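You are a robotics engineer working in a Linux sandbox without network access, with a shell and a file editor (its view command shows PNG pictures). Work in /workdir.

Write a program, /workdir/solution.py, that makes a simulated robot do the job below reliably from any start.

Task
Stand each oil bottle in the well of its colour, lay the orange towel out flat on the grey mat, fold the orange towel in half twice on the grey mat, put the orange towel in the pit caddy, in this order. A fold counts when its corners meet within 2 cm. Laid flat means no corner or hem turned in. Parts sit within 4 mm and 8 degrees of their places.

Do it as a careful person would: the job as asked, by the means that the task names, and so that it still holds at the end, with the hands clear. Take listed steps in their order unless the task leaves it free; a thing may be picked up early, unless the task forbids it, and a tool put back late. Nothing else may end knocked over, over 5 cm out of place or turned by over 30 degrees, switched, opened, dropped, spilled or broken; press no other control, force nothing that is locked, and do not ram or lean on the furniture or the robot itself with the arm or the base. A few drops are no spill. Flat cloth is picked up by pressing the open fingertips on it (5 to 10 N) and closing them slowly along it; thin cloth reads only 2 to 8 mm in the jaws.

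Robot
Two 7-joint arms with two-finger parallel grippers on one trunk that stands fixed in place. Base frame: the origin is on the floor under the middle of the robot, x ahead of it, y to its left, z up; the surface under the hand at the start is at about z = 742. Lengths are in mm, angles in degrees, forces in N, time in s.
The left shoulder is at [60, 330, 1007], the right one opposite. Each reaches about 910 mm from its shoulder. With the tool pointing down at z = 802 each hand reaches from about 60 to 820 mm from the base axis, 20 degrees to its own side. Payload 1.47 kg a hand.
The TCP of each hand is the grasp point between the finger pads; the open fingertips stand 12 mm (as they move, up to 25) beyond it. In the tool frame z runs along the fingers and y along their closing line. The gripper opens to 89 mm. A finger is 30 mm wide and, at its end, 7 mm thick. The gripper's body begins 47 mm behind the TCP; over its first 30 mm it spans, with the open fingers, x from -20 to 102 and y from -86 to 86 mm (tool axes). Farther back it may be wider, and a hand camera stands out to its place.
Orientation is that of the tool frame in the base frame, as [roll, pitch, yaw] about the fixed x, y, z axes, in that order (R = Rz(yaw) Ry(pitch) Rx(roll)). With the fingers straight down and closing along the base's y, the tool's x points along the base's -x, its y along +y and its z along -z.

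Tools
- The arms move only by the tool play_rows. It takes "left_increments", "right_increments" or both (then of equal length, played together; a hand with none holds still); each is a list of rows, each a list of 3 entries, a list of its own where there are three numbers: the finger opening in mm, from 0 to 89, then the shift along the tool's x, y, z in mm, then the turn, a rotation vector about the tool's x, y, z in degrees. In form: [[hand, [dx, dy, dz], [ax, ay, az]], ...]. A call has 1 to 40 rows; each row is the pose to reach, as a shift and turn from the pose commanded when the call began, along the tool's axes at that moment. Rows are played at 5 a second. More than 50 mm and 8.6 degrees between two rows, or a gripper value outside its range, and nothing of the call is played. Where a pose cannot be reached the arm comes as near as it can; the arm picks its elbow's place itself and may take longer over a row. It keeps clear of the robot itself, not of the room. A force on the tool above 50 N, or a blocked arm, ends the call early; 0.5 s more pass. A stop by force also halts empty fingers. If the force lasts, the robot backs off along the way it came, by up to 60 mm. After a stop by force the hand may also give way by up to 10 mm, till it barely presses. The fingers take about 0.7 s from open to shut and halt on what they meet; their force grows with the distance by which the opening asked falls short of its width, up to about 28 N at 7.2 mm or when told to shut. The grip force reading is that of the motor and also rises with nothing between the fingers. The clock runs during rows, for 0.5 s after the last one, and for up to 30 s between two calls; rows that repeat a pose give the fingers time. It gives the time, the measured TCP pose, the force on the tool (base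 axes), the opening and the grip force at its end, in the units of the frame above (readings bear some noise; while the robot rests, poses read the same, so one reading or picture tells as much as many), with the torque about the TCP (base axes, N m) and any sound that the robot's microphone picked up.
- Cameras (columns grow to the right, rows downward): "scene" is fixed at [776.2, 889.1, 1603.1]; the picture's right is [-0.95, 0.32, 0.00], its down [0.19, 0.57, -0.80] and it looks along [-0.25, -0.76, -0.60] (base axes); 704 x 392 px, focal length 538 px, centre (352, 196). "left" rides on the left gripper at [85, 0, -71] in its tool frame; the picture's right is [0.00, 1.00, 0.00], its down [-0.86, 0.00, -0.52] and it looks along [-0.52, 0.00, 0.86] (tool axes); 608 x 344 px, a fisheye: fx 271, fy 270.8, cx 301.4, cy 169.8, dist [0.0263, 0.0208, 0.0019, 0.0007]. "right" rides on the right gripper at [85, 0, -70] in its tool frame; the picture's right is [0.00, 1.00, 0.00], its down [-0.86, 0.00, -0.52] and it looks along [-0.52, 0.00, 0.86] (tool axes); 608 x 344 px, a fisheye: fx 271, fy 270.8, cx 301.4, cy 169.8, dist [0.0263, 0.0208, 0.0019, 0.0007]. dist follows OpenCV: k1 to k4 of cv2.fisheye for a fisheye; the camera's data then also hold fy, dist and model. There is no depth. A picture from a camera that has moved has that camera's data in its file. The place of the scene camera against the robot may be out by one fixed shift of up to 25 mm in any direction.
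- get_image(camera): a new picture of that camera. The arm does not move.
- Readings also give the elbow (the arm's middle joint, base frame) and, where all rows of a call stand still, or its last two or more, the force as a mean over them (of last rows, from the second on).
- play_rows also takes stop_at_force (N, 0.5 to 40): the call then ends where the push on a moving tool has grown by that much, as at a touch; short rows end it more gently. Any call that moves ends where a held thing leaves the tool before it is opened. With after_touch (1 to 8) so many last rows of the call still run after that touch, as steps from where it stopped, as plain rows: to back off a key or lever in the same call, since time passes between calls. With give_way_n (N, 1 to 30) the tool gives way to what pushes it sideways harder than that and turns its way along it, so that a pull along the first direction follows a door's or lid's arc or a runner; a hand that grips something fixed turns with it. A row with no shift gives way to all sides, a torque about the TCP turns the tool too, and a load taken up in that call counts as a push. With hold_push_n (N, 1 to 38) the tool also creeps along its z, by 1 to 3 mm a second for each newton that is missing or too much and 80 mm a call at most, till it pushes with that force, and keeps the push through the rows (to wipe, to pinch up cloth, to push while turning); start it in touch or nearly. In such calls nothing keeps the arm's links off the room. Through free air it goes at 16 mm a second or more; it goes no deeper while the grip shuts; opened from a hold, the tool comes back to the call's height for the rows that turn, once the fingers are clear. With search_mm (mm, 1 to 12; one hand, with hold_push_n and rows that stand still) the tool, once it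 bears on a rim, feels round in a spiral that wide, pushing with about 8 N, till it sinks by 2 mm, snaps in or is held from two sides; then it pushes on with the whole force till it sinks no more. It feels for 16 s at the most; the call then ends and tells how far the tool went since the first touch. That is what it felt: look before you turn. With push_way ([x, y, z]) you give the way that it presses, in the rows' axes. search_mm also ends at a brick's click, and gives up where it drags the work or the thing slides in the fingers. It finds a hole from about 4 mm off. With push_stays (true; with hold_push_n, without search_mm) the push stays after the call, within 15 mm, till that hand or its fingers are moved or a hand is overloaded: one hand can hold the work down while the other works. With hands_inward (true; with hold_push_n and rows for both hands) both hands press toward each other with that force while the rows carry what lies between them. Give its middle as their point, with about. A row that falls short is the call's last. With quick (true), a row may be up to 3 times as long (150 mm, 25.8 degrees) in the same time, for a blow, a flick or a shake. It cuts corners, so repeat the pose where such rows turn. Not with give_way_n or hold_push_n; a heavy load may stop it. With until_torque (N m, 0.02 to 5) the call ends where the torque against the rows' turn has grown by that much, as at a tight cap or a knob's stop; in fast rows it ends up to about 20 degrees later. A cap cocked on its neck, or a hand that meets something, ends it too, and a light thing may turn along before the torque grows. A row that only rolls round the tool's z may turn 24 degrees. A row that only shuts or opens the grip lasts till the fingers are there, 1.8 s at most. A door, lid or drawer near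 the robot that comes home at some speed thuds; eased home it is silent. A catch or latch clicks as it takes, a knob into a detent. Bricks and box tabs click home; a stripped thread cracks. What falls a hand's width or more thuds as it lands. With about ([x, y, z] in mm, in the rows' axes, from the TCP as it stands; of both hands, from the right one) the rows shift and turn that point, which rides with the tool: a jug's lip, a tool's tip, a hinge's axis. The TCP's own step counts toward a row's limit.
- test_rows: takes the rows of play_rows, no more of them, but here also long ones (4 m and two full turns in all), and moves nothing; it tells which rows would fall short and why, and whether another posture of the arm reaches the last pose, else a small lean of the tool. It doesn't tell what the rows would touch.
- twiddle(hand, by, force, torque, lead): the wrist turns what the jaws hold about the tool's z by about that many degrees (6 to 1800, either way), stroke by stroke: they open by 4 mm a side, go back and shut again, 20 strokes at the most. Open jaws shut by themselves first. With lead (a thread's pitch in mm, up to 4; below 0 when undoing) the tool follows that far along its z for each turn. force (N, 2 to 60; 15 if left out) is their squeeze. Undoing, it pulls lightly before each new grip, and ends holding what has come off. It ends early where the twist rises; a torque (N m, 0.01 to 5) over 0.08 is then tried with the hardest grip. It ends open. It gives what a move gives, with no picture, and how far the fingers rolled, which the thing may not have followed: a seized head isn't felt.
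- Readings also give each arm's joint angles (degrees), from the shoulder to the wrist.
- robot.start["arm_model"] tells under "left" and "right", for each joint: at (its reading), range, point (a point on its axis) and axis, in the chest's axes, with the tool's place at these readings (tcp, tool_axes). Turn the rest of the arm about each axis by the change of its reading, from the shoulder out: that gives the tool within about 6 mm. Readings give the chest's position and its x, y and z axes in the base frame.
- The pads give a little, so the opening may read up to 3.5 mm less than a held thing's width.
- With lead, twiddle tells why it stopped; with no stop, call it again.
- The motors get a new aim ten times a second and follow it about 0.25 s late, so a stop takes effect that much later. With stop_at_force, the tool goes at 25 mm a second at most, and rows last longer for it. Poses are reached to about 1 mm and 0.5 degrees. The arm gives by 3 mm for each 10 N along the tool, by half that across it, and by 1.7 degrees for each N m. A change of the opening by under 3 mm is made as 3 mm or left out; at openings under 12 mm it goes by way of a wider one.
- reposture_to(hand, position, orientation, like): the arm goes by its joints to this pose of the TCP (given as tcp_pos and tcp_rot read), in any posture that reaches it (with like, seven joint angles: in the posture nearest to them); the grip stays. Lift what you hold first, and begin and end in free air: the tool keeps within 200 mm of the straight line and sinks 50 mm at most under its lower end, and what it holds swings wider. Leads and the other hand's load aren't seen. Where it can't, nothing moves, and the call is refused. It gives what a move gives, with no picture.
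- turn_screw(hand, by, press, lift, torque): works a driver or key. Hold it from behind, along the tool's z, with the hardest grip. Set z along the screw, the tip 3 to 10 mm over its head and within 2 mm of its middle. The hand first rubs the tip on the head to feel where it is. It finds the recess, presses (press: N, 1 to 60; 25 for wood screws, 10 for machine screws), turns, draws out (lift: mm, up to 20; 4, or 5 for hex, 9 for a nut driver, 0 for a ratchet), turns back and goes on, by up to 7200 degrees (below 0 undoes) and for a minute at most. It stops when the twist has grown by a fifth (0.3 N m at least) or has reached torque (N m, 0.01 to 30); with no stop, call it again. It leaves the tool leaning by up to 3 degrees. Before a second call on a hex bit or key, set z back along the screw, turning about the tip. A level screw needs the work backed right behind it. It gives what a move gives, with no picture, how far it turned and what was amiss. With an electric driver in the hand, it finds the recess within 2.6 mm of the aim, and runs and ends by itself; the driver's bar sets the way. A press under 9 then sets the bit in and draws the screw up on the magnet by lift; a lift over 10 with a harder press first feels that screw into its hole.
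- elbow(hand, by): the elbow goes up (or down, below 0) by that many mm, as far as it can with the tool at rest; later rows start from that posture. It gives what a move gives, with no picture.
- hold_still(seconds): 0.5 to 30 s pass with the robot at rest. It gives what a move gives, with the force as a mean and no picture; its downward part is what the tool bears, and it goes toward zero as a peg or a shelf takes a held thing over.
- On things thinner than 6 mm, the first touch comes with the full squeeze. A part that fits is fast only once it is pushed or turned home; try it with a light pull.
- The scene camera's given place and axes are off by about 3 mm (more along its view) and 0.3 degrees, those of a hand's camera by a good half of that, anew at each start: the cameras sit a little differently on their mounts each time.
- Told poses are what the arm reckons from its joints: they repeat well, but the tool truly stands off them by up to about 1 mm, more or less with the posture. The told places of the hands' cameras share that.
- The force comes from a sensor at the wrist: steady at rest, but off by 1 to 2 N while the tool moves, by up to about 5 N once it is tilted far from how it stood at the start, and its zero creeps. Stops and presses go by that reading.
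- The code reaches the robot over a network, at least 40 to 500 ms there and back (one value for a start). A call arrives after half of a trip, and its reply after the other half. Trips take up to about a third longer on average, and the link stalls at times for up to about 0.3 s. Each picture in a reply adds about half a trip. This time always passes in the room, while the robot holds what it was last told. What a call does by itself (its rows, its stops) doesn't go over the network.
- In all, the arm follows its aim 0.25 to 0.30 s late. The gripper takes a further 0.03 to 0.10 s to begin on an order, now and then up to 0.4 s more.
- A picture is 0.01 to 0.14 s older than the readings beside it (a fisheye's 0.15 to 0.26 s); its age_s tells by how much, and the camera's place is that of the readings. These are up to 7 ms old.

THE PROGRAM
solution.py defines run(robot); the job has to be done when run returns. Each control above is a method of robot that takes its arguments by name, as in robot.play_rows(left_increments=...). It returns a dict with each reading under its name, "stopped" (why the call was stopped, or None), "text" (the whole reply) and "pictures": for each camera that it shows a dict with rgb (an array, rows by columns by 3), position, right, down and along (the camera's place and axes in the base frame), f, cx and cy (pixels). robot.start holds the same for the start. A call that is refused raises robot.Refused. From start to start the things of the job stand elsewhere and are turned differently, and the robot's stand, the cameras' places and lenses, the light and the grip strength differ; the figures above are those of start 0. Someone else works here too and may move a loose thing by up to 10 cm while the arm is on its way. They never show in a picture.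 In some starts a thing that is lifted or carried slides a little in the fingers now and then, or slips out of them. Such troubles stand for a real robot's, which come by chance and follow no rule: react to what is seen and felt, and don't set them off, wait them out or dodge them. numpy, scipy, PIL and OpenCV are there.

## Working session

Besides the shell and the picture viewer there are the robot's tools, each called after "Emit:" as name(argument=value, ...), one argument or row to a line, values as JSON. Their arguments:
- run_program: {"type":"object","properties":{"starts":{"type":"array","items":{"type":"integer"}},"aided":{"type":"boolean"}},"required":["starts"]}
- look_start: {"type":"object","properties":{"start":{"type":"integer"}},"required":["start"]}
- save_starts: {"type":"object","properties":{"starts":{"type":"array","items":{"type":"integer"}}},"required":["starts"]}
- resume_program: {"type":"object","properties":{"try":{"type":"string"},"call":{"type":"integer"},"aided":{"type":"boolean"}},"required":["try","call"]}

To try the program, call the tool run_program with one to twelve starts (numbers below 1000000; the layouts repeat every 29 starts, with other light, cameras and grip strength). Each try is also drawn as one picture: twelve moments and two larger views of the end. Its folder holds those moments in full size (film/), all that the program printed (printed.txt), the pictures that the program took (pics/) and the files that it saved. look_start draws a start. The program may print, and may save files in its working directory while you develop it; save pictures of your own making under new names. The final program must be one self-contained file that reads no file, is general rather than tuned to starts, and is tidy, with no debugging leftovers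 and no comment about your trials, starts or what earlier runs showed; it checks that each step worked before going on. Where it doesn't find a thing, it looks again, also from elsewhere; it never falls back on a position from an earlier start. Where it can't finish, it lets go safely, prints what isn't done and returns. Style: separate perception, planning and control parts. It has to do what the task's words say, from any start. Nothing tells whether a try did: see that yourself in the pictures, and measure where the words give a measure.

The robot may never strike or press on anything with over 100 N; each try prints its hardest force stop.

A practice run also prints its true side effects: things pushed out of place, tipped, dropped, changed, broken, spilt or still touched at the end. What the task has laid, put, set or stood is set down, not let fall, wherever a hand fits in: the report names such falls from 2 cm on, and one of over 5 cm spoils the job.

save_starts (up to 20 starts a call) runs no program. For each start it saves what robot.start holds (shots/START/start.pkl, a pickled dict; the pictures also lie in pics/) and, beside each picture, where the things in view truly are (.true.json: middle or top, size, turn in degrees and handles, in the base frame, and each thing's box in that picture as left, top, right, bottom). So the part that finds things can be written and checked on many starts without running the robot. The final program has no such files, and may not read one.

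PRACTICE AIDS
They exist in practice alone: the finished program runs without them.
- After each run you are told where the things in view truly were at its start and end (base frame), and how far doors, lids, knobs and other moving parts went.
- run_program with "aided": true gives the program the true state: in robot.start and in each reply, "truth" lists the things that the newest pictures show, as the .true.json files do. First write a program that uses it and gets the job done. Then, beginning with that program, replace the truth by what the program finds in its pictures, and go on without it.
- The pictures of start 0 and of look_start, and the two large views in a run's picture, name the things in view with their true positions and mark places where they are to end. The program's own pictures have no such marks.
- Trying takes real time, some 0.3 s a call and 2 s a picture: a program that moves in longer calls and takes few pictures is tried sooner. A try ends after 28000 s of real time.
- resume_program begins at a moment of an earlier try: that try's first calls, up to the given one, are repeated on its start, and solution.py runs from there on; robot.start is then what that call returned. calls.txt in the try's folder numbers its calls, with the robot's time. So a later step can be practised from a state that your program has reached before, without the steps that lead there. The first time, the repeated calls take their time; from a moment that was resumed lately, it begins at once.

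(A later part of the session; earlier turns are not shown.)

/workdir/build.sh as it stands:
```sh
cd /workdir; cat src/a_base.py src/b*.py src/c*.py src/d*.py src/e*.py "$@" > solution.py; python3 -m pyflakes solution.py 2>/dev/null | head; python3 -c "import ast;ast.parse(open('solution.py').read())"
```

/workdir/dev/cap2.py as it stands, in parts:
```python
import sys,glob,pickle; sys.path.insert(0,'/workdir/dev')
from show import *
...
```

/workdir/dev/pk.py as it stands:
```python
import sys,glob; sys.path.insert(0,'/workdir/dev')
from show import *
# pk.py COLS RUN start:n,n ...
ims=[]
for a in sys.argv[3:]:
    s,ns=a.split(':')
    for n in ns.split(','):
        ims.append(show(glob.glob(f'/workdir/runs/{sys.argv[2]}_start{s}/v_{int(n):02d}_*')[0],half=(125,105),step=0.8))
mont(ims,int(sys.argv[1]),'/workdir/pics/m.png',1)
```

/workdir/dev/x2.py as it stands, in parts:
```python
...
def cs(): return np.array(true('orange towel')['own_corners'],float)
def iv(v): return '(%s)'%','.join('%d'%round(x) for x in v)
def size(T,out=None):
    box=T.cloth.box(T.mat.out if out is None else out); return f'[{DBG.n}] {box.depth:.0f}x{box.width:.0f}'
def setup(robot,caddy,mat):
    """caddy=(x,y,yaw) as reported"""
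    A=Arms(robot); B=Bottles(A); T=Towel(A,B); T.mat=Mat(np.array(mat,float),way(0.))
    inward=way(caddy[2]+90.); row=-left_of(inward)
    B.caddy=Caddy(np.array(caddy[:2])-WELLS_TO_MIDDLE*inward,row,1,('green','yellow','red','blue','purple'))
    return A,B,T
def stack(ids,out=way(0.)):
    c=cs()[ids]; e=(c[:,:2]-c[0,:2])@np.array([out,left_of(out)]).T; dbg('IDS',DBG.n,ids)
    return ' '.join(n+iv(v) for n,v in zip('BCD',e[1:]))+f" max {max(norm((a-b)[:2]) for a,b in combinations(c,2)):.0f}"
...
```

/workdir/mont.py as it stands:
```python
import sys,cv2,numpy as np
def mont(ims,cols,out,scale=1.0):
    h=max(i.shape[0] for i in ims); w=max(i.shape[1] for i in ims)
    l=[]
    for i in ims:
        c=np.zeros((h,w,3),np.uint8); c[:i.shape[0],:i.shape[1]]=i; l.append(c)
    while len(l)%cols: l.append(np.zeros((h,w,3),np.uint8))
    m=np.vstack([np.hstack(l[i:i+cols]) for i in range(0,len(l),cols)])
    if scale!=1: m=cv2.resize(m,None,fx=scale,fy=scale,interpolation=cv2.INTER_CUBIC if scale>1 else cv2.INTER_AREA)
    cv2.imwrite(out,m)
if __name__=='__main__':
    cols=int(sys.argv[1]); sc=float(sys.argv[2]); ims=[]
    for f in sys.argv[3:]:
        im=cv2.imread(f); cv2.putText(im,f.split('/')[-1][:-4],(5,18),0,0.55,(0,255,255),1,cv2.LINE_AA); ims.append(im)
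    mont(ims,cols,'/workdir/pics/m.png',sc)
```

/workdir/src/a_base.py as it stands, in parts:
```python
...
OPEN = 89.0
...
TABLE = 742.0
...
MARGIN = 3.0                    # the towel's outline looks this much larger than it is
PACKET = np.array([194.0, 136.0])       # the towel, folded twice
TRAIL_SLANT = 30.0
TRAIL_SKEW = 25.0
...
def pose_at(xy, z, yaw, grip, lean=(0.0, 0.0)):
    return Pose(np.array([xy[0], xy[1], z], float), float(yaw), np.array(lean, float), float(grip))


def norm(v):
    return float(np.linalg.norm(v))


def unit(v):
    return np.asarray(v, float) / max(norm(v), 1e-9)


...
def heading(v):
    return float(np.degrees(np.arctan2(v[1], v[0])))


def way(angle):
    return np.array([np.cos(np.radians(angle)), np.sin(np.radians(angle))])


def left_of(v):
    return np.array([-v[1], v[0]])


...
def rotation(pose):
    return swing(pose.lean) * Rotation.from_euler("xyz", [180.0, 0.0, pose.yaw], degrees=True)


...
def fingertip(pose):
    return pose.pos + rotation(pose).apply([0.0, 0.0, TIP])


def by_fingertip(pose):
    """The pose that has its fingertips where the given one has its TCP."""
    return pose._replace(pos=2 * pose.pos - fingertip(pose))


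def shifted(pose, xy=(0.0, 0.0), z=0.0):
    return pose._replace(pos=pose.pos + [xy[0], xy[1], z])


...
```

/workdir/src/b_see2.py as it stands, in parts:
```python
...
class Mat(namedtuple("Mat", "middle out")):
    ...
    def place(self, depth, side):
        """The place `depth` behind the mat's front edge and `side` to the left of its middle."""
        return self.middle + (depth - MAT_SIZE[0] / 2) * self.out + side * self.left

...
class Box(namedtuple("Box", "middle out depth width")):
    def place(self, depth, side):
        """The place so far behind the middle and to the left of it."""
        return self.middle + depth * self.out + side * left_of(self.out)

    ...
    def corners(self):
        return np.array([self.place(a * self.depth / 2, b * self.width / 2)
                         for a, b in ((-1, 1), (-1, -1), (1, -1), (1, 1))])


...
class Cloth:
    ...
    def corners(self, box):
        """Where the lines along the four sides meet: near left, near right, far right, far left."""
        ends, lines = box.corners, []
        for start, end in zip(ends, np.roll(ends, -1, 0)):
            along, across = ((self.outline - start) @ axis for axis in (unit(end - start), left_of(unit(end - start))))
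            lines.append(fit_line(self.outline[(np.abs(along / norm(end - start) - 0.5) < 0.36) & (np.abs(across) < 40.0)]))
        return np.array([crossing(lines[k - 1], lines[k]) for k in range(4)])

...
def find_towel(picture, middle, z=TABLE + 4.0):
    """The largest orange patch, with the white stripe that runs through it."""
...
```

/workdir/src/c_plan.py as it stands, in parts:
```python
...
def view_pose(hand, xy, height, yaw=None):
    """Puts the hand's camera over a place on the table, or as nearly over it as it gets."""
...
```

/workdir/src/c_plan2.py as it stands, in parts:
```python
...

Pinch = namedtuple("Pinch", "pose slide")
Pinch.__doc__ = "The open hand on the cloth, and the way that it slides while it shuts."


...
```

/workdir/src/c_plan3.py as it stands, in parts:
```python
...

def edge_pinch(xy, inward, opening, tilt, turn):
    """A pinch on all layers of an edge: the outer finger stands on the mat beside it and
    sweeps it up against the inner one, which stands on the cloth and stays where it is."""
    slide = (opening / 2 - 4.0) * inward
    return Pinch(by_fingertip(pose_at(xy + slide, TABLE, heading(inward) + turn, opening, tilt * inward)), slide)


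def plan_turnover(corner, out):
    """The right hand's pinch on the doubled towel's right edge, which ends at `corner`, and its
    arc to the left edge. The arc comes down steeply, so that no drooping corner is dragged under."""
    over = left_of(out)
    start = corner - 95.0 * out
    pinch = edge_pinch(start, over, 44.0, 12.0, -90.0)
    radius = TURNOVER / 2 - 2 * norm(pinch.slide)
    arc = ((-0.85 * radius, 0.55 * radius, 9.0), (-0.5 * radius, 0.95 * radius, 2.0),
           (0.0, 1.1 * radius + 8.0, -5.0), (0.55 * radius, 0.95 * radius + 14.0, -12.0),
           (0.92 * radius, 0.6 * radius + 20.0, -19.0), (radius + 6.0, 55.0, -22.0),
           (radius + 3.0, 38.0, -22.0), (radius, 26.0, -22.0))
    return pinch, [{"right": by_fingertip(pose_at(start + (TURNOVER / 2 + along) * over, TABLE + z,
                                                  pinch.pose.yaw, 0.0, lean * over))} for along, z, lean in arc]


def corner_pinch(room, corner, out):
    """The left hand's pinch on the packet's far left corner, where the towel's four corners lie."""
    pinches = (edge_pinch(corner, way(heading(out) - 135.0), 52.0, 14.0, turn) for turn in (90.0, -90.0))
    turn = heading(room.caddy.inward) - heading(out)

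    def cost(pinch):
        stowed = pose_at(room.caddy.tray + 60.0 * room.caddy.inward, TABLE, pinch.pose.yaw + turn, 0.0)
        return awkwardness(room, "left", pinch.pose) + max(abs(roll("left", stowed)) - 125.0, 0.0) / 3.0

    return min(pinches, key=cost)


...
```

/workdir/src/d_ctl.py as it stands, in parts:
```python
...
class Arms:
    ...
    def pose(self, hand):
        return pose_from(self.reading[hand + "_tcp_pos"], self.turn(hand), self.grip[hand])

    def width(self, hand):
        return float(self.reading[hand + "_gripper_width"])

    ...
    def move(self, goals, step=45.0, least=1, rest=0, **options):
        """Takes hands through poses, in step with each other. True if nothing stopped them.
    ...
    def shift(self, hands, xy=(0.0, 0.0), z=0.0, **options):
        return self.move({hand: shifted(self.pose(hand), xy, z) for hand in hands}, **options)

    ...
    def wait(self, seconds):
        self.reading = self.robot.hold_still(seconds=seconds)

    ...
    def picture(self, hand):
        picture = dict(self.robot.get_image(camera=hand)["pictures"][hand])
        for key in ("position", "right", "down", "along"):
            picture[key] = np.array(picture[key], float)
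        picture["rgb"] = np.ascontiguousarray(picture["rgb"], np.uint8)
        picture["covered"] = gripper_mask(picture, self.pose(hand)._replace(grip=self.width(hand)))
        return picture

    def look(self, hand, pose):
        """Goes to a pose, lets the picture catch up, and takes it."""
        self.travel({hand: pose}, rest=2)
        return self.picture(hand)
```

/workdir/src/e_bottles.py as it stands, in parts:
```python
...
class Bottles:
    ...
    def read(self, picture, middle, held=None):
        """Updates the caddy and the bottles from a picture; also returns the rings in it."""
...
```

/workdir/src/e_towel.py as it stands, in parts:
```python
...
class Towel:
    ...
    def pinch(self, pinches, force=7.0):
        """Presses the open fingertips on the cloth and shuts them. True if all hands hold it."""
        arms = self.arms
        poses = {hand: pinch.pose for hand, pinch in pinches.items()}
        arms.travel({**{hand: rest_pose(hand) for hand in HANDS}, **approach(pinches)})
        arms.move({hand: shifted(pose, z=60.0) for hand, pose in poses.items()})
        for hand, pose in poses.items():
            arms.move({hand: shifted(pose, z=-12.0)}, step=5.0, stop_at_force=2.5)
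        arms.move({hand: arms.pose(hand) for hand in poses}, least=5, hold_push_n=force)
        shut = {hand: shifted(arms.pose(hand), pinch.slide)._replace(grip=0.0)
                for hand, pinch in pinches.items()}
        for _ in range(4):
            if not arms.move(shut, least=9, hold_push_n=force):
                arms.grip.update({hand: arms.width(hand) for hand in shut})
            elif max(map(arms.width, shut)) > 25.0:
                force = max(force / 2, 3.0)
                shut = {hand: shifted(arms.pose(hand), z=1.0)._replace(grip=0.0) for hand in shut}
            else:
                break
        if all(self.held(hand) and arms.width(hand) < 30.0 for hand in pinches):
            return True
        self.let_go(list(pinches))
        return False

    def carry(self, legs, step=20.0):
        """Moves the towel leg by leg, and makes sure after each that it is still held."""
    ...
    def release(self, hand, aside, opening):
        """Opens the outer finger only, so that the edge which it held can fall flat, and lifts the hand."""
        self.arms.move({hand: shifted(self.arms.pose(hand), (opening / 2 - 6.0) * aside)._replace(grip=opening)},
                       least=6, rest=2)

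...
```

```bash
cd /workdir; cat > dev/an3.py <<'EOF'
import sys,glob,re,ast,numpy as np
for d in sorted(glob.glob('/workdir/runs/'+sys.argv[1]+'_start*')):
    L=open(d+'/log.txt').read().splitlines()
    for i,l in enumerate(L):
        if "'hold_push_n': 12" in l and re.search(r' [lr]5 ',l):
            def f(l):
                m=re.search(r'([lr])\d+ (\[[^\]]*\]) F(\[[^\]]*\]) w([\d.]+)',l); return m.group(1),np.array(eval(m.group(2))),eval(m.group(3)),m.group(4)
            a,b,c=f(L[i-1]),f(l),f(L[i+1])
            j=max(k for k in range(i) if L[k].startswith('pic '))
            print(d.split('start')[1],L[j].split()[1],a[0],'z touch %.1f press %.1f shut %.1f'%(a[1][2],b[1][2],c[1][2]),'F',b[2],c[2],'w',c[3])
EOF
python3 dev/an3.py 056 | sort -k3,3 -s; python3 dev/pk.py 5 056 9:28,30 1:27,29 7:38,40,51,53 11:38,40 16:38,40 22:33,35 4:28
```

```text
1 27 l z touch 771.7 press 770.2 shut 775.0 F [-1.6, 4.4, 11.6] [0.0, 1.9, 12.2] w 7.2
1 43 l z touch 771.4 press 769.8 shut 774.9 F [-1.4, 5.2, 12.2] [0.6, 2.2, 11.8] w 8.4
11 28 l z touch 772.3 press 770.3 shut 775.6 F [-0.1, 3.8, 10.9] [1.3, 2.6, 12.1] w 8.8
11 40 l z touch 772.2 press 769.8 shut 774.7 F [-0.1, 5.0, 11.7] [2.0, 2.1, 10.8] w 7.7
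12 29 l z touch 772.1 press 769.9 shut 774.8 F [-2.7, 5.6, 11.2] [0.3, 3.4, 12.9] w 8.9
12 39 l z touch 774.1 press 771.0 shut 776.7 F [-1.0, 3.0, 10.9] [-1.3, 3.9, 13.3] w 10.0
14 30 l z touch 772.1 press 769.6 shut 774.6 F [-2.2, 5.1, 11.8] [-0.8, 2.9, 12.1] w 9.2
14 42 l z touch 771.3 press 769.3 shut 774.2 F [-2.2, 4.1, 11.7] [0.6, 2.4, 12.0] w 9.7
16 30 l z touch 771.5 press 769.4 shut 775.1 F [-1.6, 4.6, 11.8] [2.9, 2.5, 10.9] w 8.7
16 40 l z touch 778.2 press 771.4 shut 777.6 F [0.1, 2.5, 10.5] [2.4, 2.5, 12.6] w 12.0
22 33 l z touch 771.8 press 769.9 shut 774.9 F [-1.7, 4.0, 11.4] [-0.3, 2.8, 12.5] w 8.4
22 56 l z touch 773.2 press 769.7 shut 775.2 F [-1.6, 4.8, 12.1] [0.9, 1.6, 11.1] w 9.2
4 28 l z touch 771.7 press 770.2 shut 774.7 F [-0.6, 4.4, 11.0] [1.5, 2.9, 11.6] w 8.4
4 47 l z touch 772.6 press 769.9 shut 775.2 F [-0.8, 4.5, 11.5] [1.3, 2.4, 11.5] w 8.0
7 38 l z touch 773.9 press 769.4 shut 774.7 F [-0.2, 2.4, 9.2] [0.1, 2.7, 12.2] w 10.0
7 51 l z touch 774.8 press 769.8 shut 775.1 F [0.3, 2.3, 9.4] [2.7, 0.4, 11.6] w 8.1
8 31 l z touch 772.0 press 770.4 shut 775.4 F [-1.5, 4.5, 11.3] [0.7, 2.6, 11.6] w 8.3
8 49 l z touch 771.7 press 770.0 shut 774.6 F [0.4, 0.6, 9.4] [1.3, 1.6, 11.8] w 10.4
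9 30 l z touch 771.1 press 768.8 shut 772.8 F [0.4, 4.8, 9.8] [2.7, 1.9, 10.6] w 6.4
9 44 l z touch 771.4 press 768.8 shut 774.7 F [0.5, 1.2, 8.8] [1.2, 2.1, 12.5] w 8.8
1 25 r z touch 770.2 press 769.7 shut 769.8 F [-3.1, -3.3, 10.6] [-0.2, -3.2, 11.0] w 10.8
1 41 r z touch 773.2 press 767.2 shut 769.9 F [0.1, -1.9, 6.5] [-1.0, -3.8, 11.0] w 12.0
11 26 r z touch 774.1 press 767.1 shut 771.0 F [0.2, -2.1, 5.6] [0.1, -3.3, 10.9] w 9.9
11 38 r z touch 774.0 press 766.2 shut 770.7 F [0.0, -0.7, 6.6] [0.5, -3.9, 9.7] w 7.2
12 27 r z touch 771.0 press 769.1 shut 770.4 F [-4.5, -3.2, 10.7] [-0.3, -2.9, 10.4] w 10.7
12 37 r z touch 772.2 press 769.4 shut 771.1 F [-4.6, -3.8, 10.7] [0.1, -3.3, 11.0] w 8.9
14 28 r z touch 771.8 press 768.9 shut 770.2 F [-3.1, -4.0, 11.2] [-0.3, -3.4, 10.9] w 12.4
14 40 r z touch 773.5 press 767.9 shut 770.4 F [-2.1, -3.0, 9.3] [-1.0, -3.5, 12.0] w 8.8
16 28 r z touch 773.7 press 766.6 shut 770.3 F [-0.5, -1.5, 7.2] [0.2, -3.9, 12.2] w 8.5
16 38 r z touch 774.0 press 767.1 shut 770.2 F [-0.5, -2.2, 6.4] [-1.3, -3.8, 11.6] w 8.1
22 31 r z touch 773.0 press 766.6 shut 769.5 F [0.3, -2.3, 7.3] [0.2, -4.2, 11.1] w 11.6
22 54 r z touch 773.6 press 766.7 shut 770.1 F [0.6, -1.9, 6.3] [0.4, -4.0, 12.1] w 8.8
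4 26 r z touch 770.8 press 769.3 shut 769.6 F [-2.7, -3.6, 10.8] [-0.5, -2.7, 9.0] w 8.8
4 45 r z touch 771.2 press 768.8 shut 769.8 F [-4.7, -2.8, 11.2] [-0.9, -3.0, 12.2] w 8.8
7 36 r z touch 771.3 press 767.9 shut 769.8 F [-2.7, -4.9, 11.1] [1.3, -3.6, 10.1] w 12.6
7 49 r z touch 772.0 press 768.0 shut 770.2 F [-0.6, -4.5, 9.6] [1.8, -3.7, 10.3] w 9.6
8 29 r z touch 776.0 press 767.3 shut 769.5 F [-0.1, 1.1, 5.5] [0.2, -3.4, 11.4] w 12.5
8 47 r z touch 774.3 press 767.0 shut 770.7 F [1.0, -1.8, 6.7] [0.3, -2.3, 10.9] w 10.4
9 28 r z touch 776.2 press 768.6 shut 771.3 F [0.4, -2.2, 5.9] [0.6, -3.7, 10.2] w 7.6
9 42 r z touch 774.1 press 768.0 shut 771.4 F [-1.4, -0.7, 5.3] [0.2, -3.6, 10.7] w 11.6
```

View /workdir/pics/m.png

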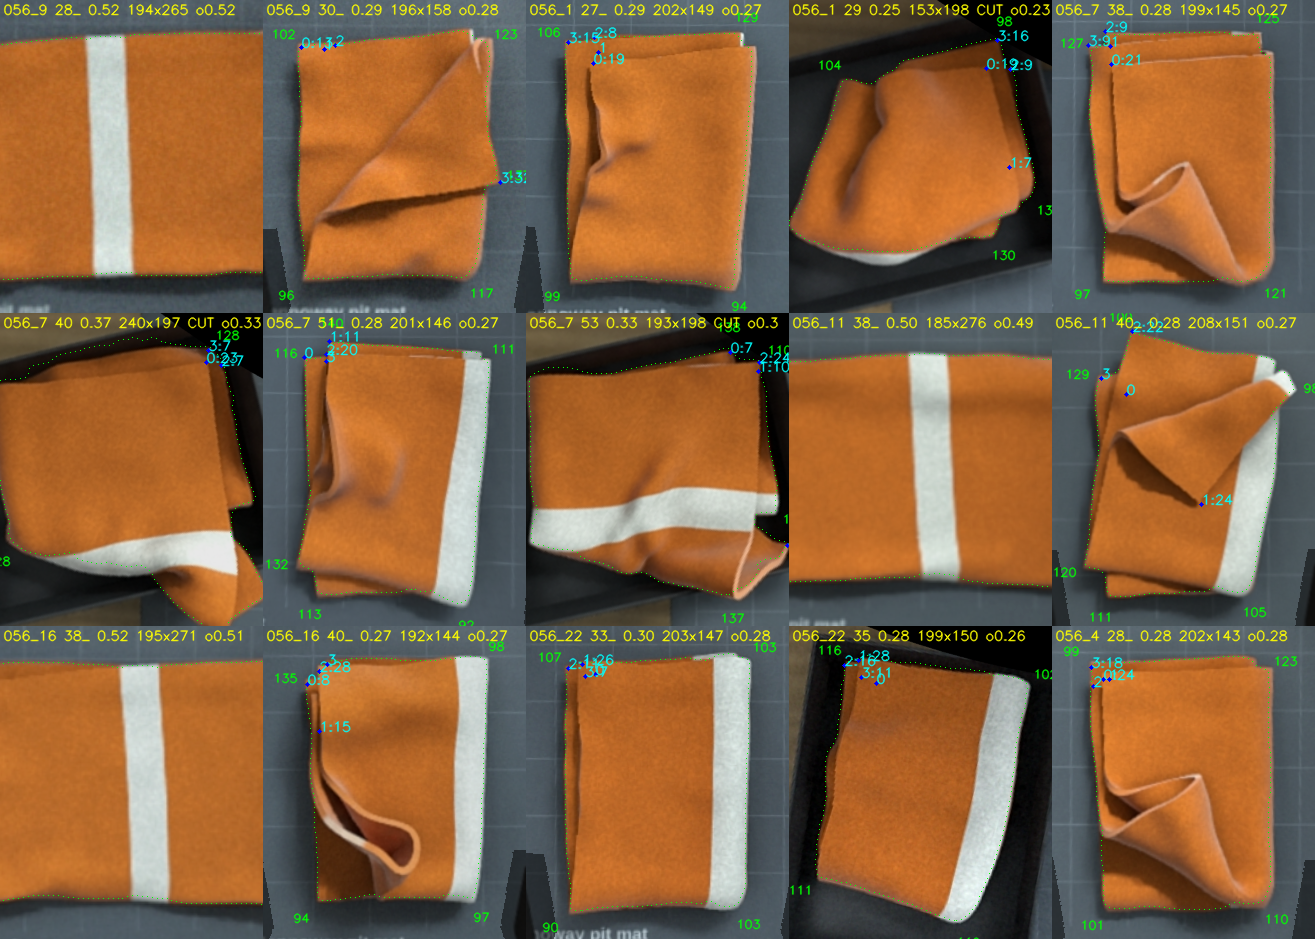

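```bash
cd /workdir; for s in 4 7 9; do grep get_image runs/056_start$s/calls.txt | awk '{printf "%d:%s(%s) ", NR, $1, $2}' | cut -d' ' -f22-40; echo; done; cat > dev/e59.py <<'EOF'
def order2():
    c=cs(); o=sorted(range(4),key=lambda i:-c[i,1]); a,b=sorted(o[:2],key=lambda i:c[i,2]); d,cc=sorted(o[2:],key=lambda i:c[i,2]); return [a,b,cc,d]
def run(robot):
    A,B,T=setup(robot,(574,103,174),(515,-155))
    T.cloth=find_towel(A.picture('right'),T.mat.place(150,0),TABLE+6); ids=order2()
    box=T.cloth.box(T.mat.out); near,far=T.cloth.corners(box)[1:3]; out=unit(far-near)
    pinch,legs=plan_turnover(far+MARGIN*left_of(out),out)
    T.pinch({'right':pinch},12.)
    cam=view_pose('left',box.middle+[0,60],230.,-90.); cam=pose_at(box.middle+[60,290],TABLE+150,-110.,OPEN,70*way(-110))
    A.move({'left':cam})
    for leg in legs:
        T.carry([leg],step=12.); A.wait(0.5); A.picture('left'); c=cs()[ids]; print(iv(fingertip(A.pose('right'))-[*c[0,:2],742]),'C',iv(c[2]-[*c[0,:2],742]),'D',iv(c[3]-[*c[0,:2],742]))
    T.release('right',left_of(out),50.); A.picture('left')
EOF
sh build.sh dev/x2.py dev/e59.py dev/hook.py
cat > dev/raw.py <<'EOF'
import sys,glob,pickle; sys.path.insert(0,'/workdir/dev')
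from show import *
# raw.py COLS RUN_start a b [x0 x1 y0 y1]
box=list(map(int,sys.argv[5:9])) or [0,608,0,344]
ims=[]
for n in range(int(sys.argv[3]),int(sys.argv[4])+1):
    f=glob.glob(f'/workdir/runs/{sys.argv[2]}/v_{n:02d}_*')
    if f:
        im=pickle.load(open(f[0],'rb'))['pic']['rgb'][box[2]:box[3],box[0]:box[1],::-1].copy(); cv2.putText(im,str(n),(3,14),0,0.5,(0,255,255),1); ims.append(im)
mont(ims,int(sys.argv[1]),'/workdir/pics/m.png',1)
EOF
```

```text
22:134(232.1) 23:156(278.9) 24:178(325.7) 25:195(370.9) 26:197(372.4) 27:215(401.6) 28:217(404.1) 29:229(429.9) 30:241(451.3) 31:258(487.6) 32:278(531.4) 33:299(577.9) 34:319(621.8) 35:339(665.5) 36:359(718.5) 37:381(767.4) 38:384(770.1) 39:404(822.8) 40:426(870.2)

22:134(228.5) 23:154(278.5) 24:176(332.0) 25:196(389.2) 26:217(438.7) 27:238(487.7) 28:260(542.8) 29:263(547.6) 30:283(591.8) 31:295(620.8) 32:317(668.5) 33:337(713.6) 34:359(763.2) 35:376(804.2) 36:378(805.8) 37:396(834.7) 38:398(837.7) 39:410(866.9) 40:422(888.6)

22:114(187.5) 23:136(236.2) 24:138(237.9) 25:158(280.7) 26:180(325.6) 27:197(364.0) 28:199(365.6) 29:218(397.4) 30:220(401.8) 31:232(428.0) 32:244(448.1) 33:261(485.7) 34:263(487.6) 35:281(528.4) 36:301(574.3) 37:322(620.5) 38:345(673.0) 39:366(721.5) 40:388(765.7)
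```

Emit:
resume_program(
  try="056_start4",
  call=197,
  aided=true,
)

```text
start 4: the program ran to its end; ended at 411 s after 34 calls; force stops 0; side effects: pit towel is still touched; picture: runs/059_start4/film.png
truly, at the start (base frame, mm): pit caddy middle [574.0, 115.0, 761.0], turned 172.0 degrees; green capped oil middle [526.0, 174.0, 792.0], turned 172.0 degrees; yellow capped oil middle [637.0, 159.0, 792.0], turned 172.0 degrees; red capped oil middle [547.0, 121.0, 793.0], turned 172.0 degrees; blue capped oil middle [582.0, 166.0, 792.0], turned 172.0 degrees; purple capped oil middle [602.0, 113.0, 793.0], turned 172.0 degrees; orange towel middle [284.0, 255.0, 756.0], its own corners [[301.0, 251.0, 743.0], [369.0, 316.0, 743.0], [320.0, 332.0, 784.0], [330.0, 103.0, 764.0]], 29% lying open; grey mat top [515.0, -155.0, 741.0], turned 90.0 degrees; pit caddy top [572.0, 95.0, 745.0], turned -8.0 degrees
truly, at the end (base frame, mm): pit caddy middle [574.0, 115.0, 761.0], turned 172.0 degrees; green capped oil middle [661.0, 218.0, 792.0], turned 172.0 degrees; yellow capped oil middle [626.0, 223.0, 792.0], turned 172.0 degrees; red capped oil middle [591.0, 228.0, 792.0], turned 172.0 degrees; blue capped oil middle [556.0, 233.0, 792.0], turned 172.0 degrees; purple capped oil middle [521.0, 238.0, 792.0], turned 172.0 degrees; orange towel middle [415.0, -167.0, 757.0], its own corners [[495.0, -134.0, 793.0], [496.0, -105.0, 744.0], [490.0, -93.0, 749.0], [500.0, -94.0, 762.0]], 28% lying open; grey mat top [515.0, -155.0, 741.0], turned 90.0 degrees; folded club t-shirt middle [405.0, -501.0, 750.0], turned -91.0 degrees; folded club t-shirt middle [395.0, -505.0, 771.0], turned -89.0 degrees; red tape gun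 middle [674.0, 402.0, 769.0], turned 10.0 degrees
truly, parts that move: brown spares carton right bottom flap turns from 90 (shut) to 0 (open) degrees: -0 at the start, -0 to -0 on the way, -0 at the end; brown spares carton back bottom flap turns from 90 (shut) to 0 (open) degrees: 0 at the start, 0 to 0 on the way, 0 at the end; brown spares carton right wall turns from 90 (shut) to 0 (open) degrees: 2 at the start, 2 to 2 on the way, 2 at the end; brown spares carton back wall turns from 90 (shut) to 0 (open) degrees: 178 at the start, 178 to 178 on the way, 178 at the end; brown spares carton back top flap turns from 90 (shut) to 0 (open) degrees: 0 at the start, 0 to 0 on the way, 0 at the end
(-75,-202,41) C (-21,-240,43) D (5,-214,66)
(-72,-175,79) C (-18,-211,86) D (7,-180,104)
(-71,-133,99) C (-15,-167,111) D (7,-104,123)
(-72,-87,93) C (-7,-110,105) D (8,-56,111)
(-70,-57,70) C (-5,-76,83) D (9,-23,82)
(-71,-44,55) C (-4,-60,68) D (7,-7,62)
(-71,-47,39) C (-3,-59,48) D (0,0,47)
(-71,-50,26) C (-4,-66,35) D (-7,1,45)
```

```bash
cd /workdir; python3 dev/raw.py 3 059_start4 2 10 100 540 0 280
```

```text
(no output)
```

View /workdir/pics/m.png

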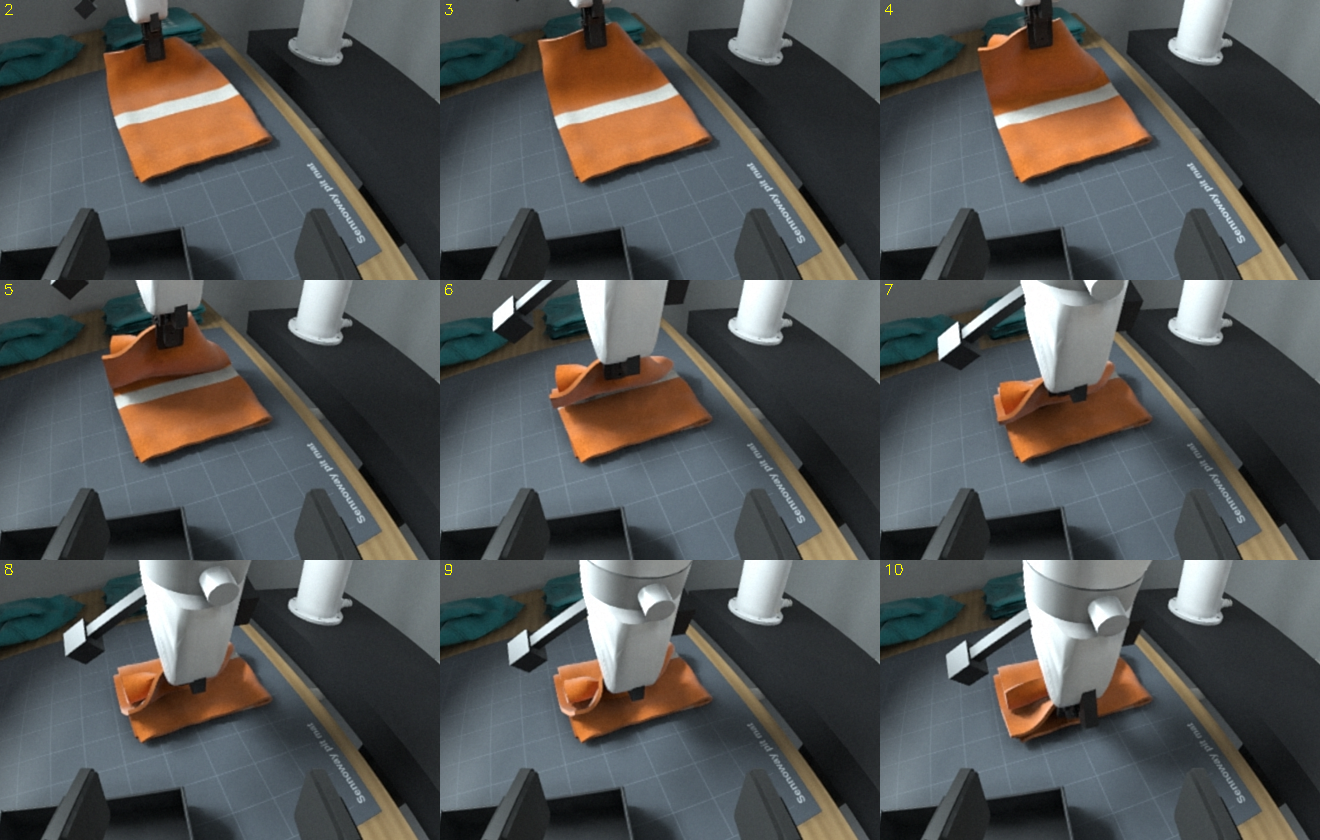

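```bash
cd /workdir; cat > dev/e60.py <<'EOF'
def order2():
    c=cs(); o=sorted(range(4),key=lambda i:-c[i,1]); a,b=sorted(o[:2],key=lambda i:c[i,2]); d,cc=sorted(o[2:],key=lambda i:c[i,2]); return [a,b,cc,d]
def turnover(corner,out,end,tilt=12.,span=238.,back=95.,opening=44.,low=26.):
    over=left_of(out); start=corner-back*out
    pinch=edge_pinch(start,over,opening,tilt,-90.); r=span/2-2*norm(pinch.slide)
    arc=((-0.85*r,0.55*r,0.1),(-0.5*r,0.95*r,0.3),(0.,1.1*r+8,0.55),(0.55*r,0.95*r+14,0.8),(0.92*r,0.6*r+14,1.),(r+3,low+16,1.),(r,low,1.))
    return pinch,[{'right':by_fingertip(pose_at(start+(span/2+a)*over,TABLE+z,pinch.pose.yaw,0.,(tilt+s*(-end-tilt))*over))} for a,z,s in arc]
def run(robot):
    A,B,T=setup(robot,(574,103,174),(515,-155))
    T.cloth=find_towel(A.picture('right'),T.mat.place(150,0),TABLE+6); ids=order2()
    box=T.cloth.box(T.mat.out); near,far=T.cloth.corners(box)[1:3]; out=unit(far-near)
    pinch,legs=turnover(far+MARGIN*left_of(out),out,50.)
    T.pinch({'right':pinch},12.)
    cam=pose_at(box.middle+[260,150],TABLE+150,-150.,OPEN,60*way(-150)); cam=pose_at(box.middle+[-40,420],TABLE+170,-90.,OPEN,80*way(-90))
    A.move({'left':cam})
    def snap():
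        A.wait(0.5); A.picture('left'); c=cs()[ids]; print(iv(fingertip(A.pose('right'))-[*c[0,:2],742]),'C',iv(c[2]-[*c[0,:2],742]),'D',iv(c[3]-[*c[0,:2],742]))
    for i,leg in enumerate(legs):
        T.carry([leg],step=12.)
        if i>=2: snap()
    p=A.pose('right'); R=rotation(p); axis=R.apply([0,0,1.]); up=R.apply([0,1.,0]); up*=np.sign(up[2])
    A.move({'right':p._replace(pos=p.pos+9*up,grip=28.)},least=5); snap()
    p=A.pose('right'); A.move({'right':p._replace(pos=p.pos+[0,45,12])},step=8.); snap()
    A.shift(['right'],(0,20),60.); snap()
    T.look(box.place(0,60),260.,TABLE+12); print(size(T),stack(ids))
EOF
sh build.sh dev/x2.py dev/e60.py dev/hook.py
```

```text
(no output)
```

Emit:
resume_program(
  try="056_start4",
  call=197,
  aided=true,
)

```text
start 4: the program ran to its end; ended at 418 s after 36 calls; force stops 0; side effects: none; picture: runs/060_start4/film.png
truly, at the start (base frame, mm): pit caddy middle [574.0, 115.0, 761.0], turned 172.0 degrees; green capped oil middle [526.0, 174.0, 792.0], turned 172.0 degrees; yellow capped oil middle [637.0, 159.0, 792.0], turned 172.0 degrees; red capped oil middle [547.0, 121.0, 793.0], turned 172.0 degrees; blue capped oil middle [582.0, 166.0, 792.0], turned 172.0 degrees; purple capped oil middle [602.0, 113.0, 793.0], turned 172.0 degrees; orange towel middle [284.0, 255.0, 756.0], its own corners [[301.0, 251.0, 743.0], [369.0, 316.0, 743.0], [320.0, 332.0, 784.0], [330.0, 103.0, 764.0]], 29% lying open; grey mat top [515.0, -155.0, 741.0], turned 90.0 degrees; pit caddy top [572.0, 95.0, 745.0], turned -8.0 degrees
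truly, at the end (base frame, mm): pit caddy middle [574.0, 115.0, 761.0], turned 172.0 degrees; green capped oil middle [661.0, 218.0, 792.0], turned 172.0 degrees; yellow capped oil middle [626.0, 223.0, 792.0], turned 172.0 degrees; red capped oil middle [591.0, 228.0, 792.0], turned 172.0 degrees; blue capped oil middle [556.0, 233.0, 792.0], turned 172.0 degrees; purple capped oil middle [521.0, 238.0, 792.0], turned 172.0 degrees; orange towel middle [413.0, -168.0, 755.0], its own corners [[493.0, -122.0, 765.0], [497.0, -106.0, 744.0], [491.0, -94.0, 749.0], [500.0, -113.0, 761.0]], 27% lying open; grey mat top [515.0, -155.0, 741.0], turned 90.0 degrees; pit caddy top [572.0, 95.0, 745.0], turned -8.0 degrees; red tape gun middle [674.0, 402.0, 769.0], turned 10.0 degrees; folded club t-shirt middle [395.0, -505.0, 771.0], turned -89.0 degrees; folded club t-shirt middle [405.0, -501.0, 750.0], turned -91.0 degrees
truly, parts that move: brown spares carton back bottom flap turns from 90 (shut) to 0 (open) degrees: 0 at the start, 0 to 0 on the way, 0 at the end; brown spares carton right wall turns from 90 (shut) to 0 (open) degrees: 2 at the start, 2 to 2 on the way, 2 at the end; brown spares carton back wall turns from 90 (shut) to 0 (open) degrees: 178 at the start, 178 to 178 on the way, 178 at the end; brown spares carton right top flap turns from 90 (shut) to 0 (open) degrees: -0 at the start, -0 to -0 on the way, -0 at the end
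(-72,-132,99) C (-12,-159,114) D (-13,-74,103)
(-72,-87,92) C (-3,-97,102) D (-15,-29,78)
(-72,-56,64) C (-2,-61,75) D (-7,-9,41)
(-71,-47,42) C (-3,-52,58) D (-1,-6,24)
(-71,-49,26) C (-7,-52,50) D (0,-6,20)
(-72,-54,32) C (-3,-55,51) D (1,-7,20)
(-73,-10,44) C (-4,-16,23) D (3,-7,19)
(-73,10,104) C (-4,-16,23) D (3,-7,19)
[10] 193x145 B(-6,12) C(-4,-16) D(3,-7) max 28
```

```bash
cd /workdir; python3 dev/raw.py 3 060_start4 2 10 100 540 0 280; grep -E '!!|blocked' runs/060_start4/log.txt
```

```text
(no output)
```

View /workdir/pics/m.png

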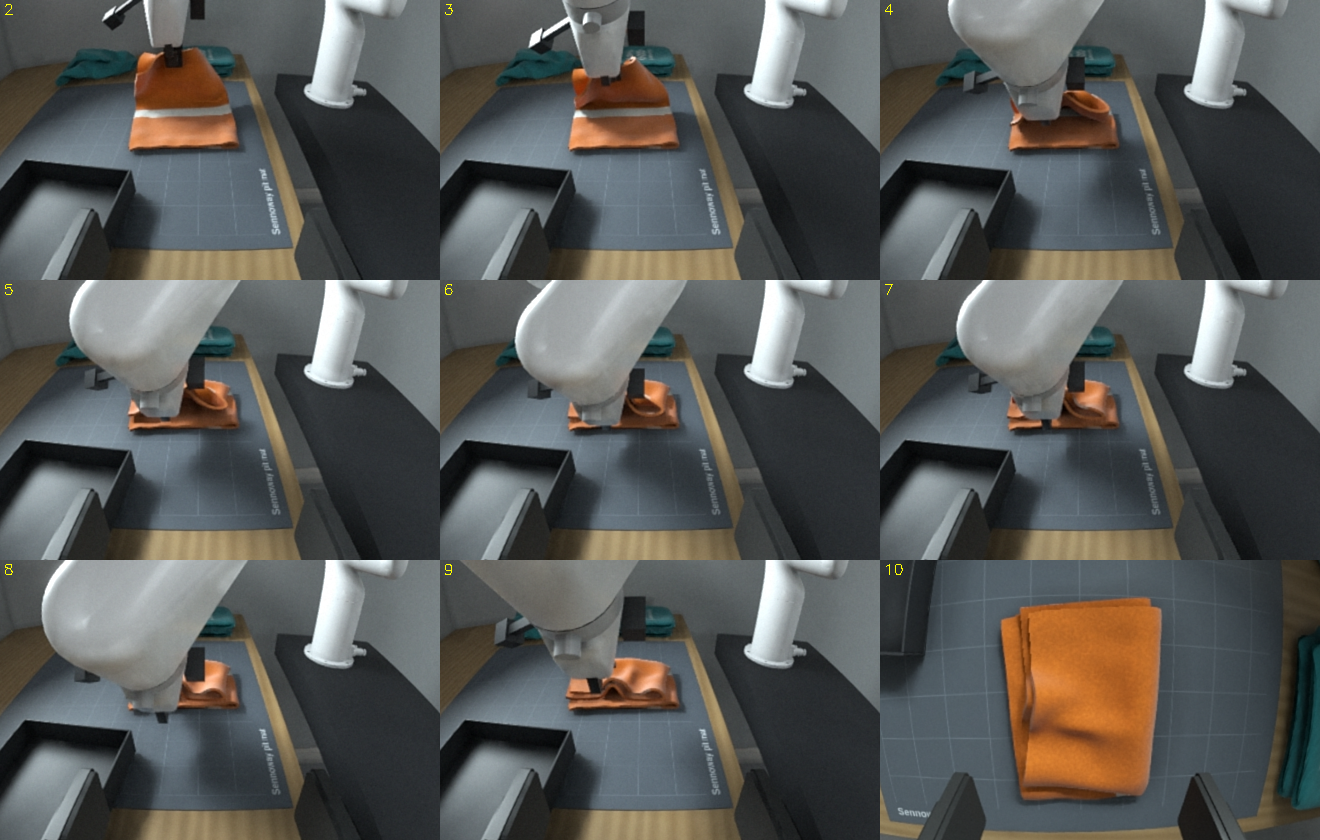

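```bash
cd /workdir; python3 - <<'EOF'
s=open('src/c_plan2.py').read()
old='''Pinch = namedtuple("Pinch", "pose slide")
Pinch.__doc__ = "The open hand on the cloth, and the way that it slides while it shuts."
'''
new='''class Pinch(namedtuple("Pinch", "pose slide scoop", defaults=[0.0])):
    """The open hand on the cloth, the way that it slides while it shuts, and how many degrees
    it leans into that way meanwhile."""

    def shut(self, pressed):
        """The pose at the end, given the one in which the open fingers press on the cloth."""
        rise = norm(self.slide) * np.tan(np.radians(norm(pressed.lean))) if self.scoop else 0.0
        end = pressed._replace(pos=fingertip(pressed), lean=pressed.lean + self.scoop * unit(self.slide), grip=0.0)
        return by_fingertip(shifted(end, self.slide, rise))
'''
assert old in s
open('src/c_plan2.py','w').write(s.replace(old,new))
s=open('src/e_towel.py').read()
old='''        shut = {hand: shifted(arms.pose(hand), pinch.slide)._replace(grip=0.0)
                for hand, pinch in pinches.items()}
'''
new='''        shut = {hand: pinch.shut(arms.pose(hand)) for hand, pinch in pinches.items()}
'''
assert old in s
open('src/e_towel.py','w').write(s.replace(old,new))
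s=open('src/c_plan3.py').read()
old=s[s.index('def edge_pinch('):s.index('def plan_turnover(')]
new='''def edge_pinch(xy, inward, bite, tilt, scoop, turn):
    """A pinch on all layers of an edge: the outer finger stands on the mat beside it and
    sweeps it up against the inner one, which stands `bite` inside it and stays there."""
    opening = bite + BESIDE
    pose = pose_at(xy + (bite - opening / 2) * inward, TABLE, heading(inward) + turn, opening, tilt * inward)
    return Pinch(by_fingertip(pose), (opening / 2 - 4.0) * inward, scoop)


'''
s=s.replace(old,new)
s=s.replace('edge_pinch(start, over, 44.0, 12.0, -90.0)','edge_pinch(start, over, 40.0, 12.0, 8.0, -90.0)').replace('TURNOVER / 2 - 2 * norm(pinch.slide)','TURNOVER / 2 - 36.0')
s=s.replace('edge_pinch(corner, way(heading(out) - 135.0), 52.0, 14.0, turn)','edge_pinch(corner, way(heading(out) - 135.0), 48.0, 14.0, 18.0, turn)')
open('src/c_plan3.py','w').write(s)
s=open('src/a_base.py').read()
s=s.replace('TRAIL_SLANT = 30.0','BESIDE = 9.0                    # from an edge to the finger that is set down beside it\nTRAIL_SLANT = 30.0')
open('src/a_base.py','w').write(s)
EOF
cat >> dev/x2.py <<'EOF'
def order():
    c=cs(); o=sorted(range(4),key=lambda i:c[i,0]); a,d=sorted(o[:2],key=lambda i:-c[i,1]); b,cc=sorted(o[2:],key=lambda i:-c[i,1]); return [a,b,cc,d]
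def turnover(corner,out,end,tilt=12.,scoop=8.,span=238.,back=103.,bite=40.,low=26.):
    over=left_of(out); start=corner-back*out
    pinch=edge_pinch(start,over,bite,tilt,scoop,-90.); r=span/2-bite+4; t=tilt+scoop
    arc=((-0.85*r,0.55*r,0.1),(-0.5*r,0.95*r,0.3),(0.,1.1*r+8,0.55),(0.55*r,0.95*r+14,0.8),(0.92*r,0.6*r+14,1.),(r+3,low+16,1.),(r,low,1.))
    return pinch,[{'right':by_fingertip(pose_at(start+(span/2+a)*over,TABLE+z,pinch.pose.yaw,0.,(t+s*(-end-t))*over))} for a,z,s in arc]
EOF
cat > dev/e61.py <<'EOF'
def run(robot):
    A,B,T=setup(robot,(574,103,174),(515,-155)); ids=[1,2,3,0]
    for scoop,tilt,bite in ((0.01,12.,40.),(20.,12.,40.),(15.,25.,40.),(20.,16.,30.)):
        T.look(T.mat.place(150,0),330.,TABLE+6)
        box=T.cloth.box(T.mat.out); near,far=T.cloth.corners(box)[1:3]; out=unit(far-near)
        pinch,legs=turnover(far+MARGIN*left_of(out),out,50.,tilt,scoop,bite=bite)
        T.pinch({'right':pinch},12.); print(scoop,tilt,bite,'w',A.width('right')); A.picture('right')
        T.carry(legs[:2],step=12.); A.wait(.5); A.picture('right')
        T.carry([legs[0],{'right':shifted(pinch.shut(pinch.pose),-30*left_of(out),8.)}],step=12.)
        T.release('right',-left_of(out),60.); A.shift(['right'],z=80.)
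EOF
sh build.sh dev/x2.py dev/e61.py dev/hook.py
```

```text
(no output)
```

Emit:
resume_program(
  try="056_start4",
  call=197,
  aided=true,
)

```text
start 4: the program crashed; ended at 481 s after 77 calls; force stops 1, the hardest at 52 N; side effects: none; picture: runs/061_start4/film.png
truly, at the start (base frame, mm): pit caddy middle [574.0, 115.0, 761.0], turned 172.0 degrees; green capped oil middle [526.0, 174.0, 792.0], turned 172.0 degrees; yellow capped oil middle [637.0, 159.0, 792.0], turned 172.0 degrees; red capped oil middle [547.0, 121.0, 793.0], turned 172.0 degrees; blue capped oil middle [582.0, 166.0, 792.0], turned 172.0 degrees; purple capped oil middle [602.0, 113.0, 793.0], turned 172.0 degrees; orange towel middle [284.0, 255.0, 756.0], its own corners [[301.0, 251.0, 743.0], [369.0, 316.0, 743.0], [320.0, 332.0, 784.0], [330.0, 103.0, 764.0]], 29% lying open; grey mat top [515.0, -155.0, 741.0], turned 90.0 degrees; pit caddy top [572.0, 95.0, 745.0], turned -8.0 degrees
truly, at the end (base frame, mm): pit caddy middle [574.0, 115.0, 761.0], turned 172.0 degrees; green capped oil middle [661.0, 218.0, 792.0], turned 172.0 degrees; yellow capped oil middle [626.0, 223.0, 792.0], turned 172.0 degrees; red capped oil middle [591.0, 228.0, 792.0], turned 172.0 degrees; blue capped oil middle [556.0, 233.0, 792.0], turned 172.0 degrees; purple capped oil middle [521.0, 238.0, 792.0], turned 172.0 degrees; orange towel middle [413.0, -308.0, 747.0], its own corners [[496.0, -434.0, 744.0], [496.0, -180.0, 744.0], [490.0, -169.0, 748.0], [513.0, -425.0, 743.0]], 52% lying open; grey mat top [515.0, -155.0, 741.0], turned 90.0 degrees; pit caddy top [572.0, 95.0, 745.0], turned -8.0 degrees; folded club t-shirt middle [393.0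, -546.0, 771.0], turned -89.0 degrees; folded club t-shirt middle [409.0, -544.0, 750.0], turned -93.0 degrees; teal club t-shirt middle [686.0, -501.0, 766.0], its own corners (two of the hem, then the upper outer ends) [[694.0, -483.0, 741.0], [635.0, -517.0, 741.0], [599.0, -539.0, 745.0], [759.0, -435.0, 741.0]], the middle of its top edge [571.0, -501.0, 741.0], 24% lying open; red tape gun middle [674.0, 402.0, 769.0], turned 10.0 degrees; brown spares carton back bottom flap middle [546.0, 595.0, 751.0], turned to 0.0 degrees (shut 90.0, open 0.0); brown spares carton right wall middle [632.0, 565.0, 744.0], turned to 2.0 degrees (shut 90.0, open 0.0); brown spares carton back wall middle [632.0, 595.0, 751.0], turned to 178.0 degrees (shut 90.0, open 0.0)
truly, parts that move: brown spares carton back bottom flap turns from 90 (shut) to 0 (open) degrees: 0 at the start, 0 to 0 on the way, 0 at the end; brown spares carton right wall turns from 90 (shut) to 0 (open) degrees: 2 at the start, 2 to 2 on the way, 2 at the end; brown spares carton back wall turns from 90 (shut) to 0 (open) degrees: 178 at the start, 178 to 178 on the way, 178 at the end; brown spares carton right top flap turns from 90 (shut) to 0 (open) degrees: -0 at the start, -0 to -0 on the way, -0 at the end; brown spares carton right bottom flap turns from 90 (shut) to 0 (open) degrees: -0 at the start, -0 to -0 on the way, -0 at the end; brown spares carton back top flap turns from 90 (shut) to 0 (open) degrees: 0 at the start, 0 to 0 on the way, 0 at the end
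0.01 12.0 40.0 w 7.6
20.0 12.0 40.0 w 7.2
15.0 25.0 40.0 w 7.6
20.0 16.0 30.0 w 55.6
Traceback (most recent call last):
  File "solution.py", line 1711, in run
    def run(robot): _run(_Robot(robot))
                    ~~~~^^^^^^^^^^^^^^^
  File "solution.py", line 1668, in run
    T.carry(legs[:2],step=12.); A.wait(.5); A.picture('right')
    ~~~~~~~^^^^^^^^^^^^^^^^^^^
  File "solution.py", line 1480, in carry
    raise Slipped
<run_path>.Slipped
```

```bash
cd /workdir; python3 dev/raw.py 3 061_start4 1 13 110 500 60 300; python3 dev/an3.py 061; grep -E '!!|blocked' runs/061_start4/log.txt
```

```text
4 2 r z touch 770.3 press 768.7 shut 770.4 F [-2.1, -4.4, 11.4] [0.5, -2.7, 9.0] w 7.6
4 6 r z touch 769.0 press 768.2 shut 771.8 F [-3.5, -4.6, 11.6] [0.2, 1.5, 1.2] w 8.4
4 10 r z touch 778.4 press 773.3 shut 778.6 F [0.4, -1.9, 5.7] [-1.1, -4.4, 16.9] w 7.6
4 14 r z touch 805.9 press 800.4 shut 790.9 F [-2.6, -2.4, 8.7] [0.2, 0.3, 1.1] w 0.0
   !! off right [0.7, 10.1, 3.7] 0.8 stretch 353 roll 17
   !! off right [-0.7, -10.3, -4.9] 0.8 stretch 358 roll 16
   !! off right [2.4, 9.1, 5.1] 0.2 stretch 386 roll 21
   . 457.8 play r2 [416.3, -440.4, 796.7] F[-0.6, 1.6, 7.5] w59.6/0.0 q[-2, 21, -34, 128, 44, 71, -68] e[203, -363, 1265]  stopped in row 2 (right hand): the arm was blocked;  is now the measured one 
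```

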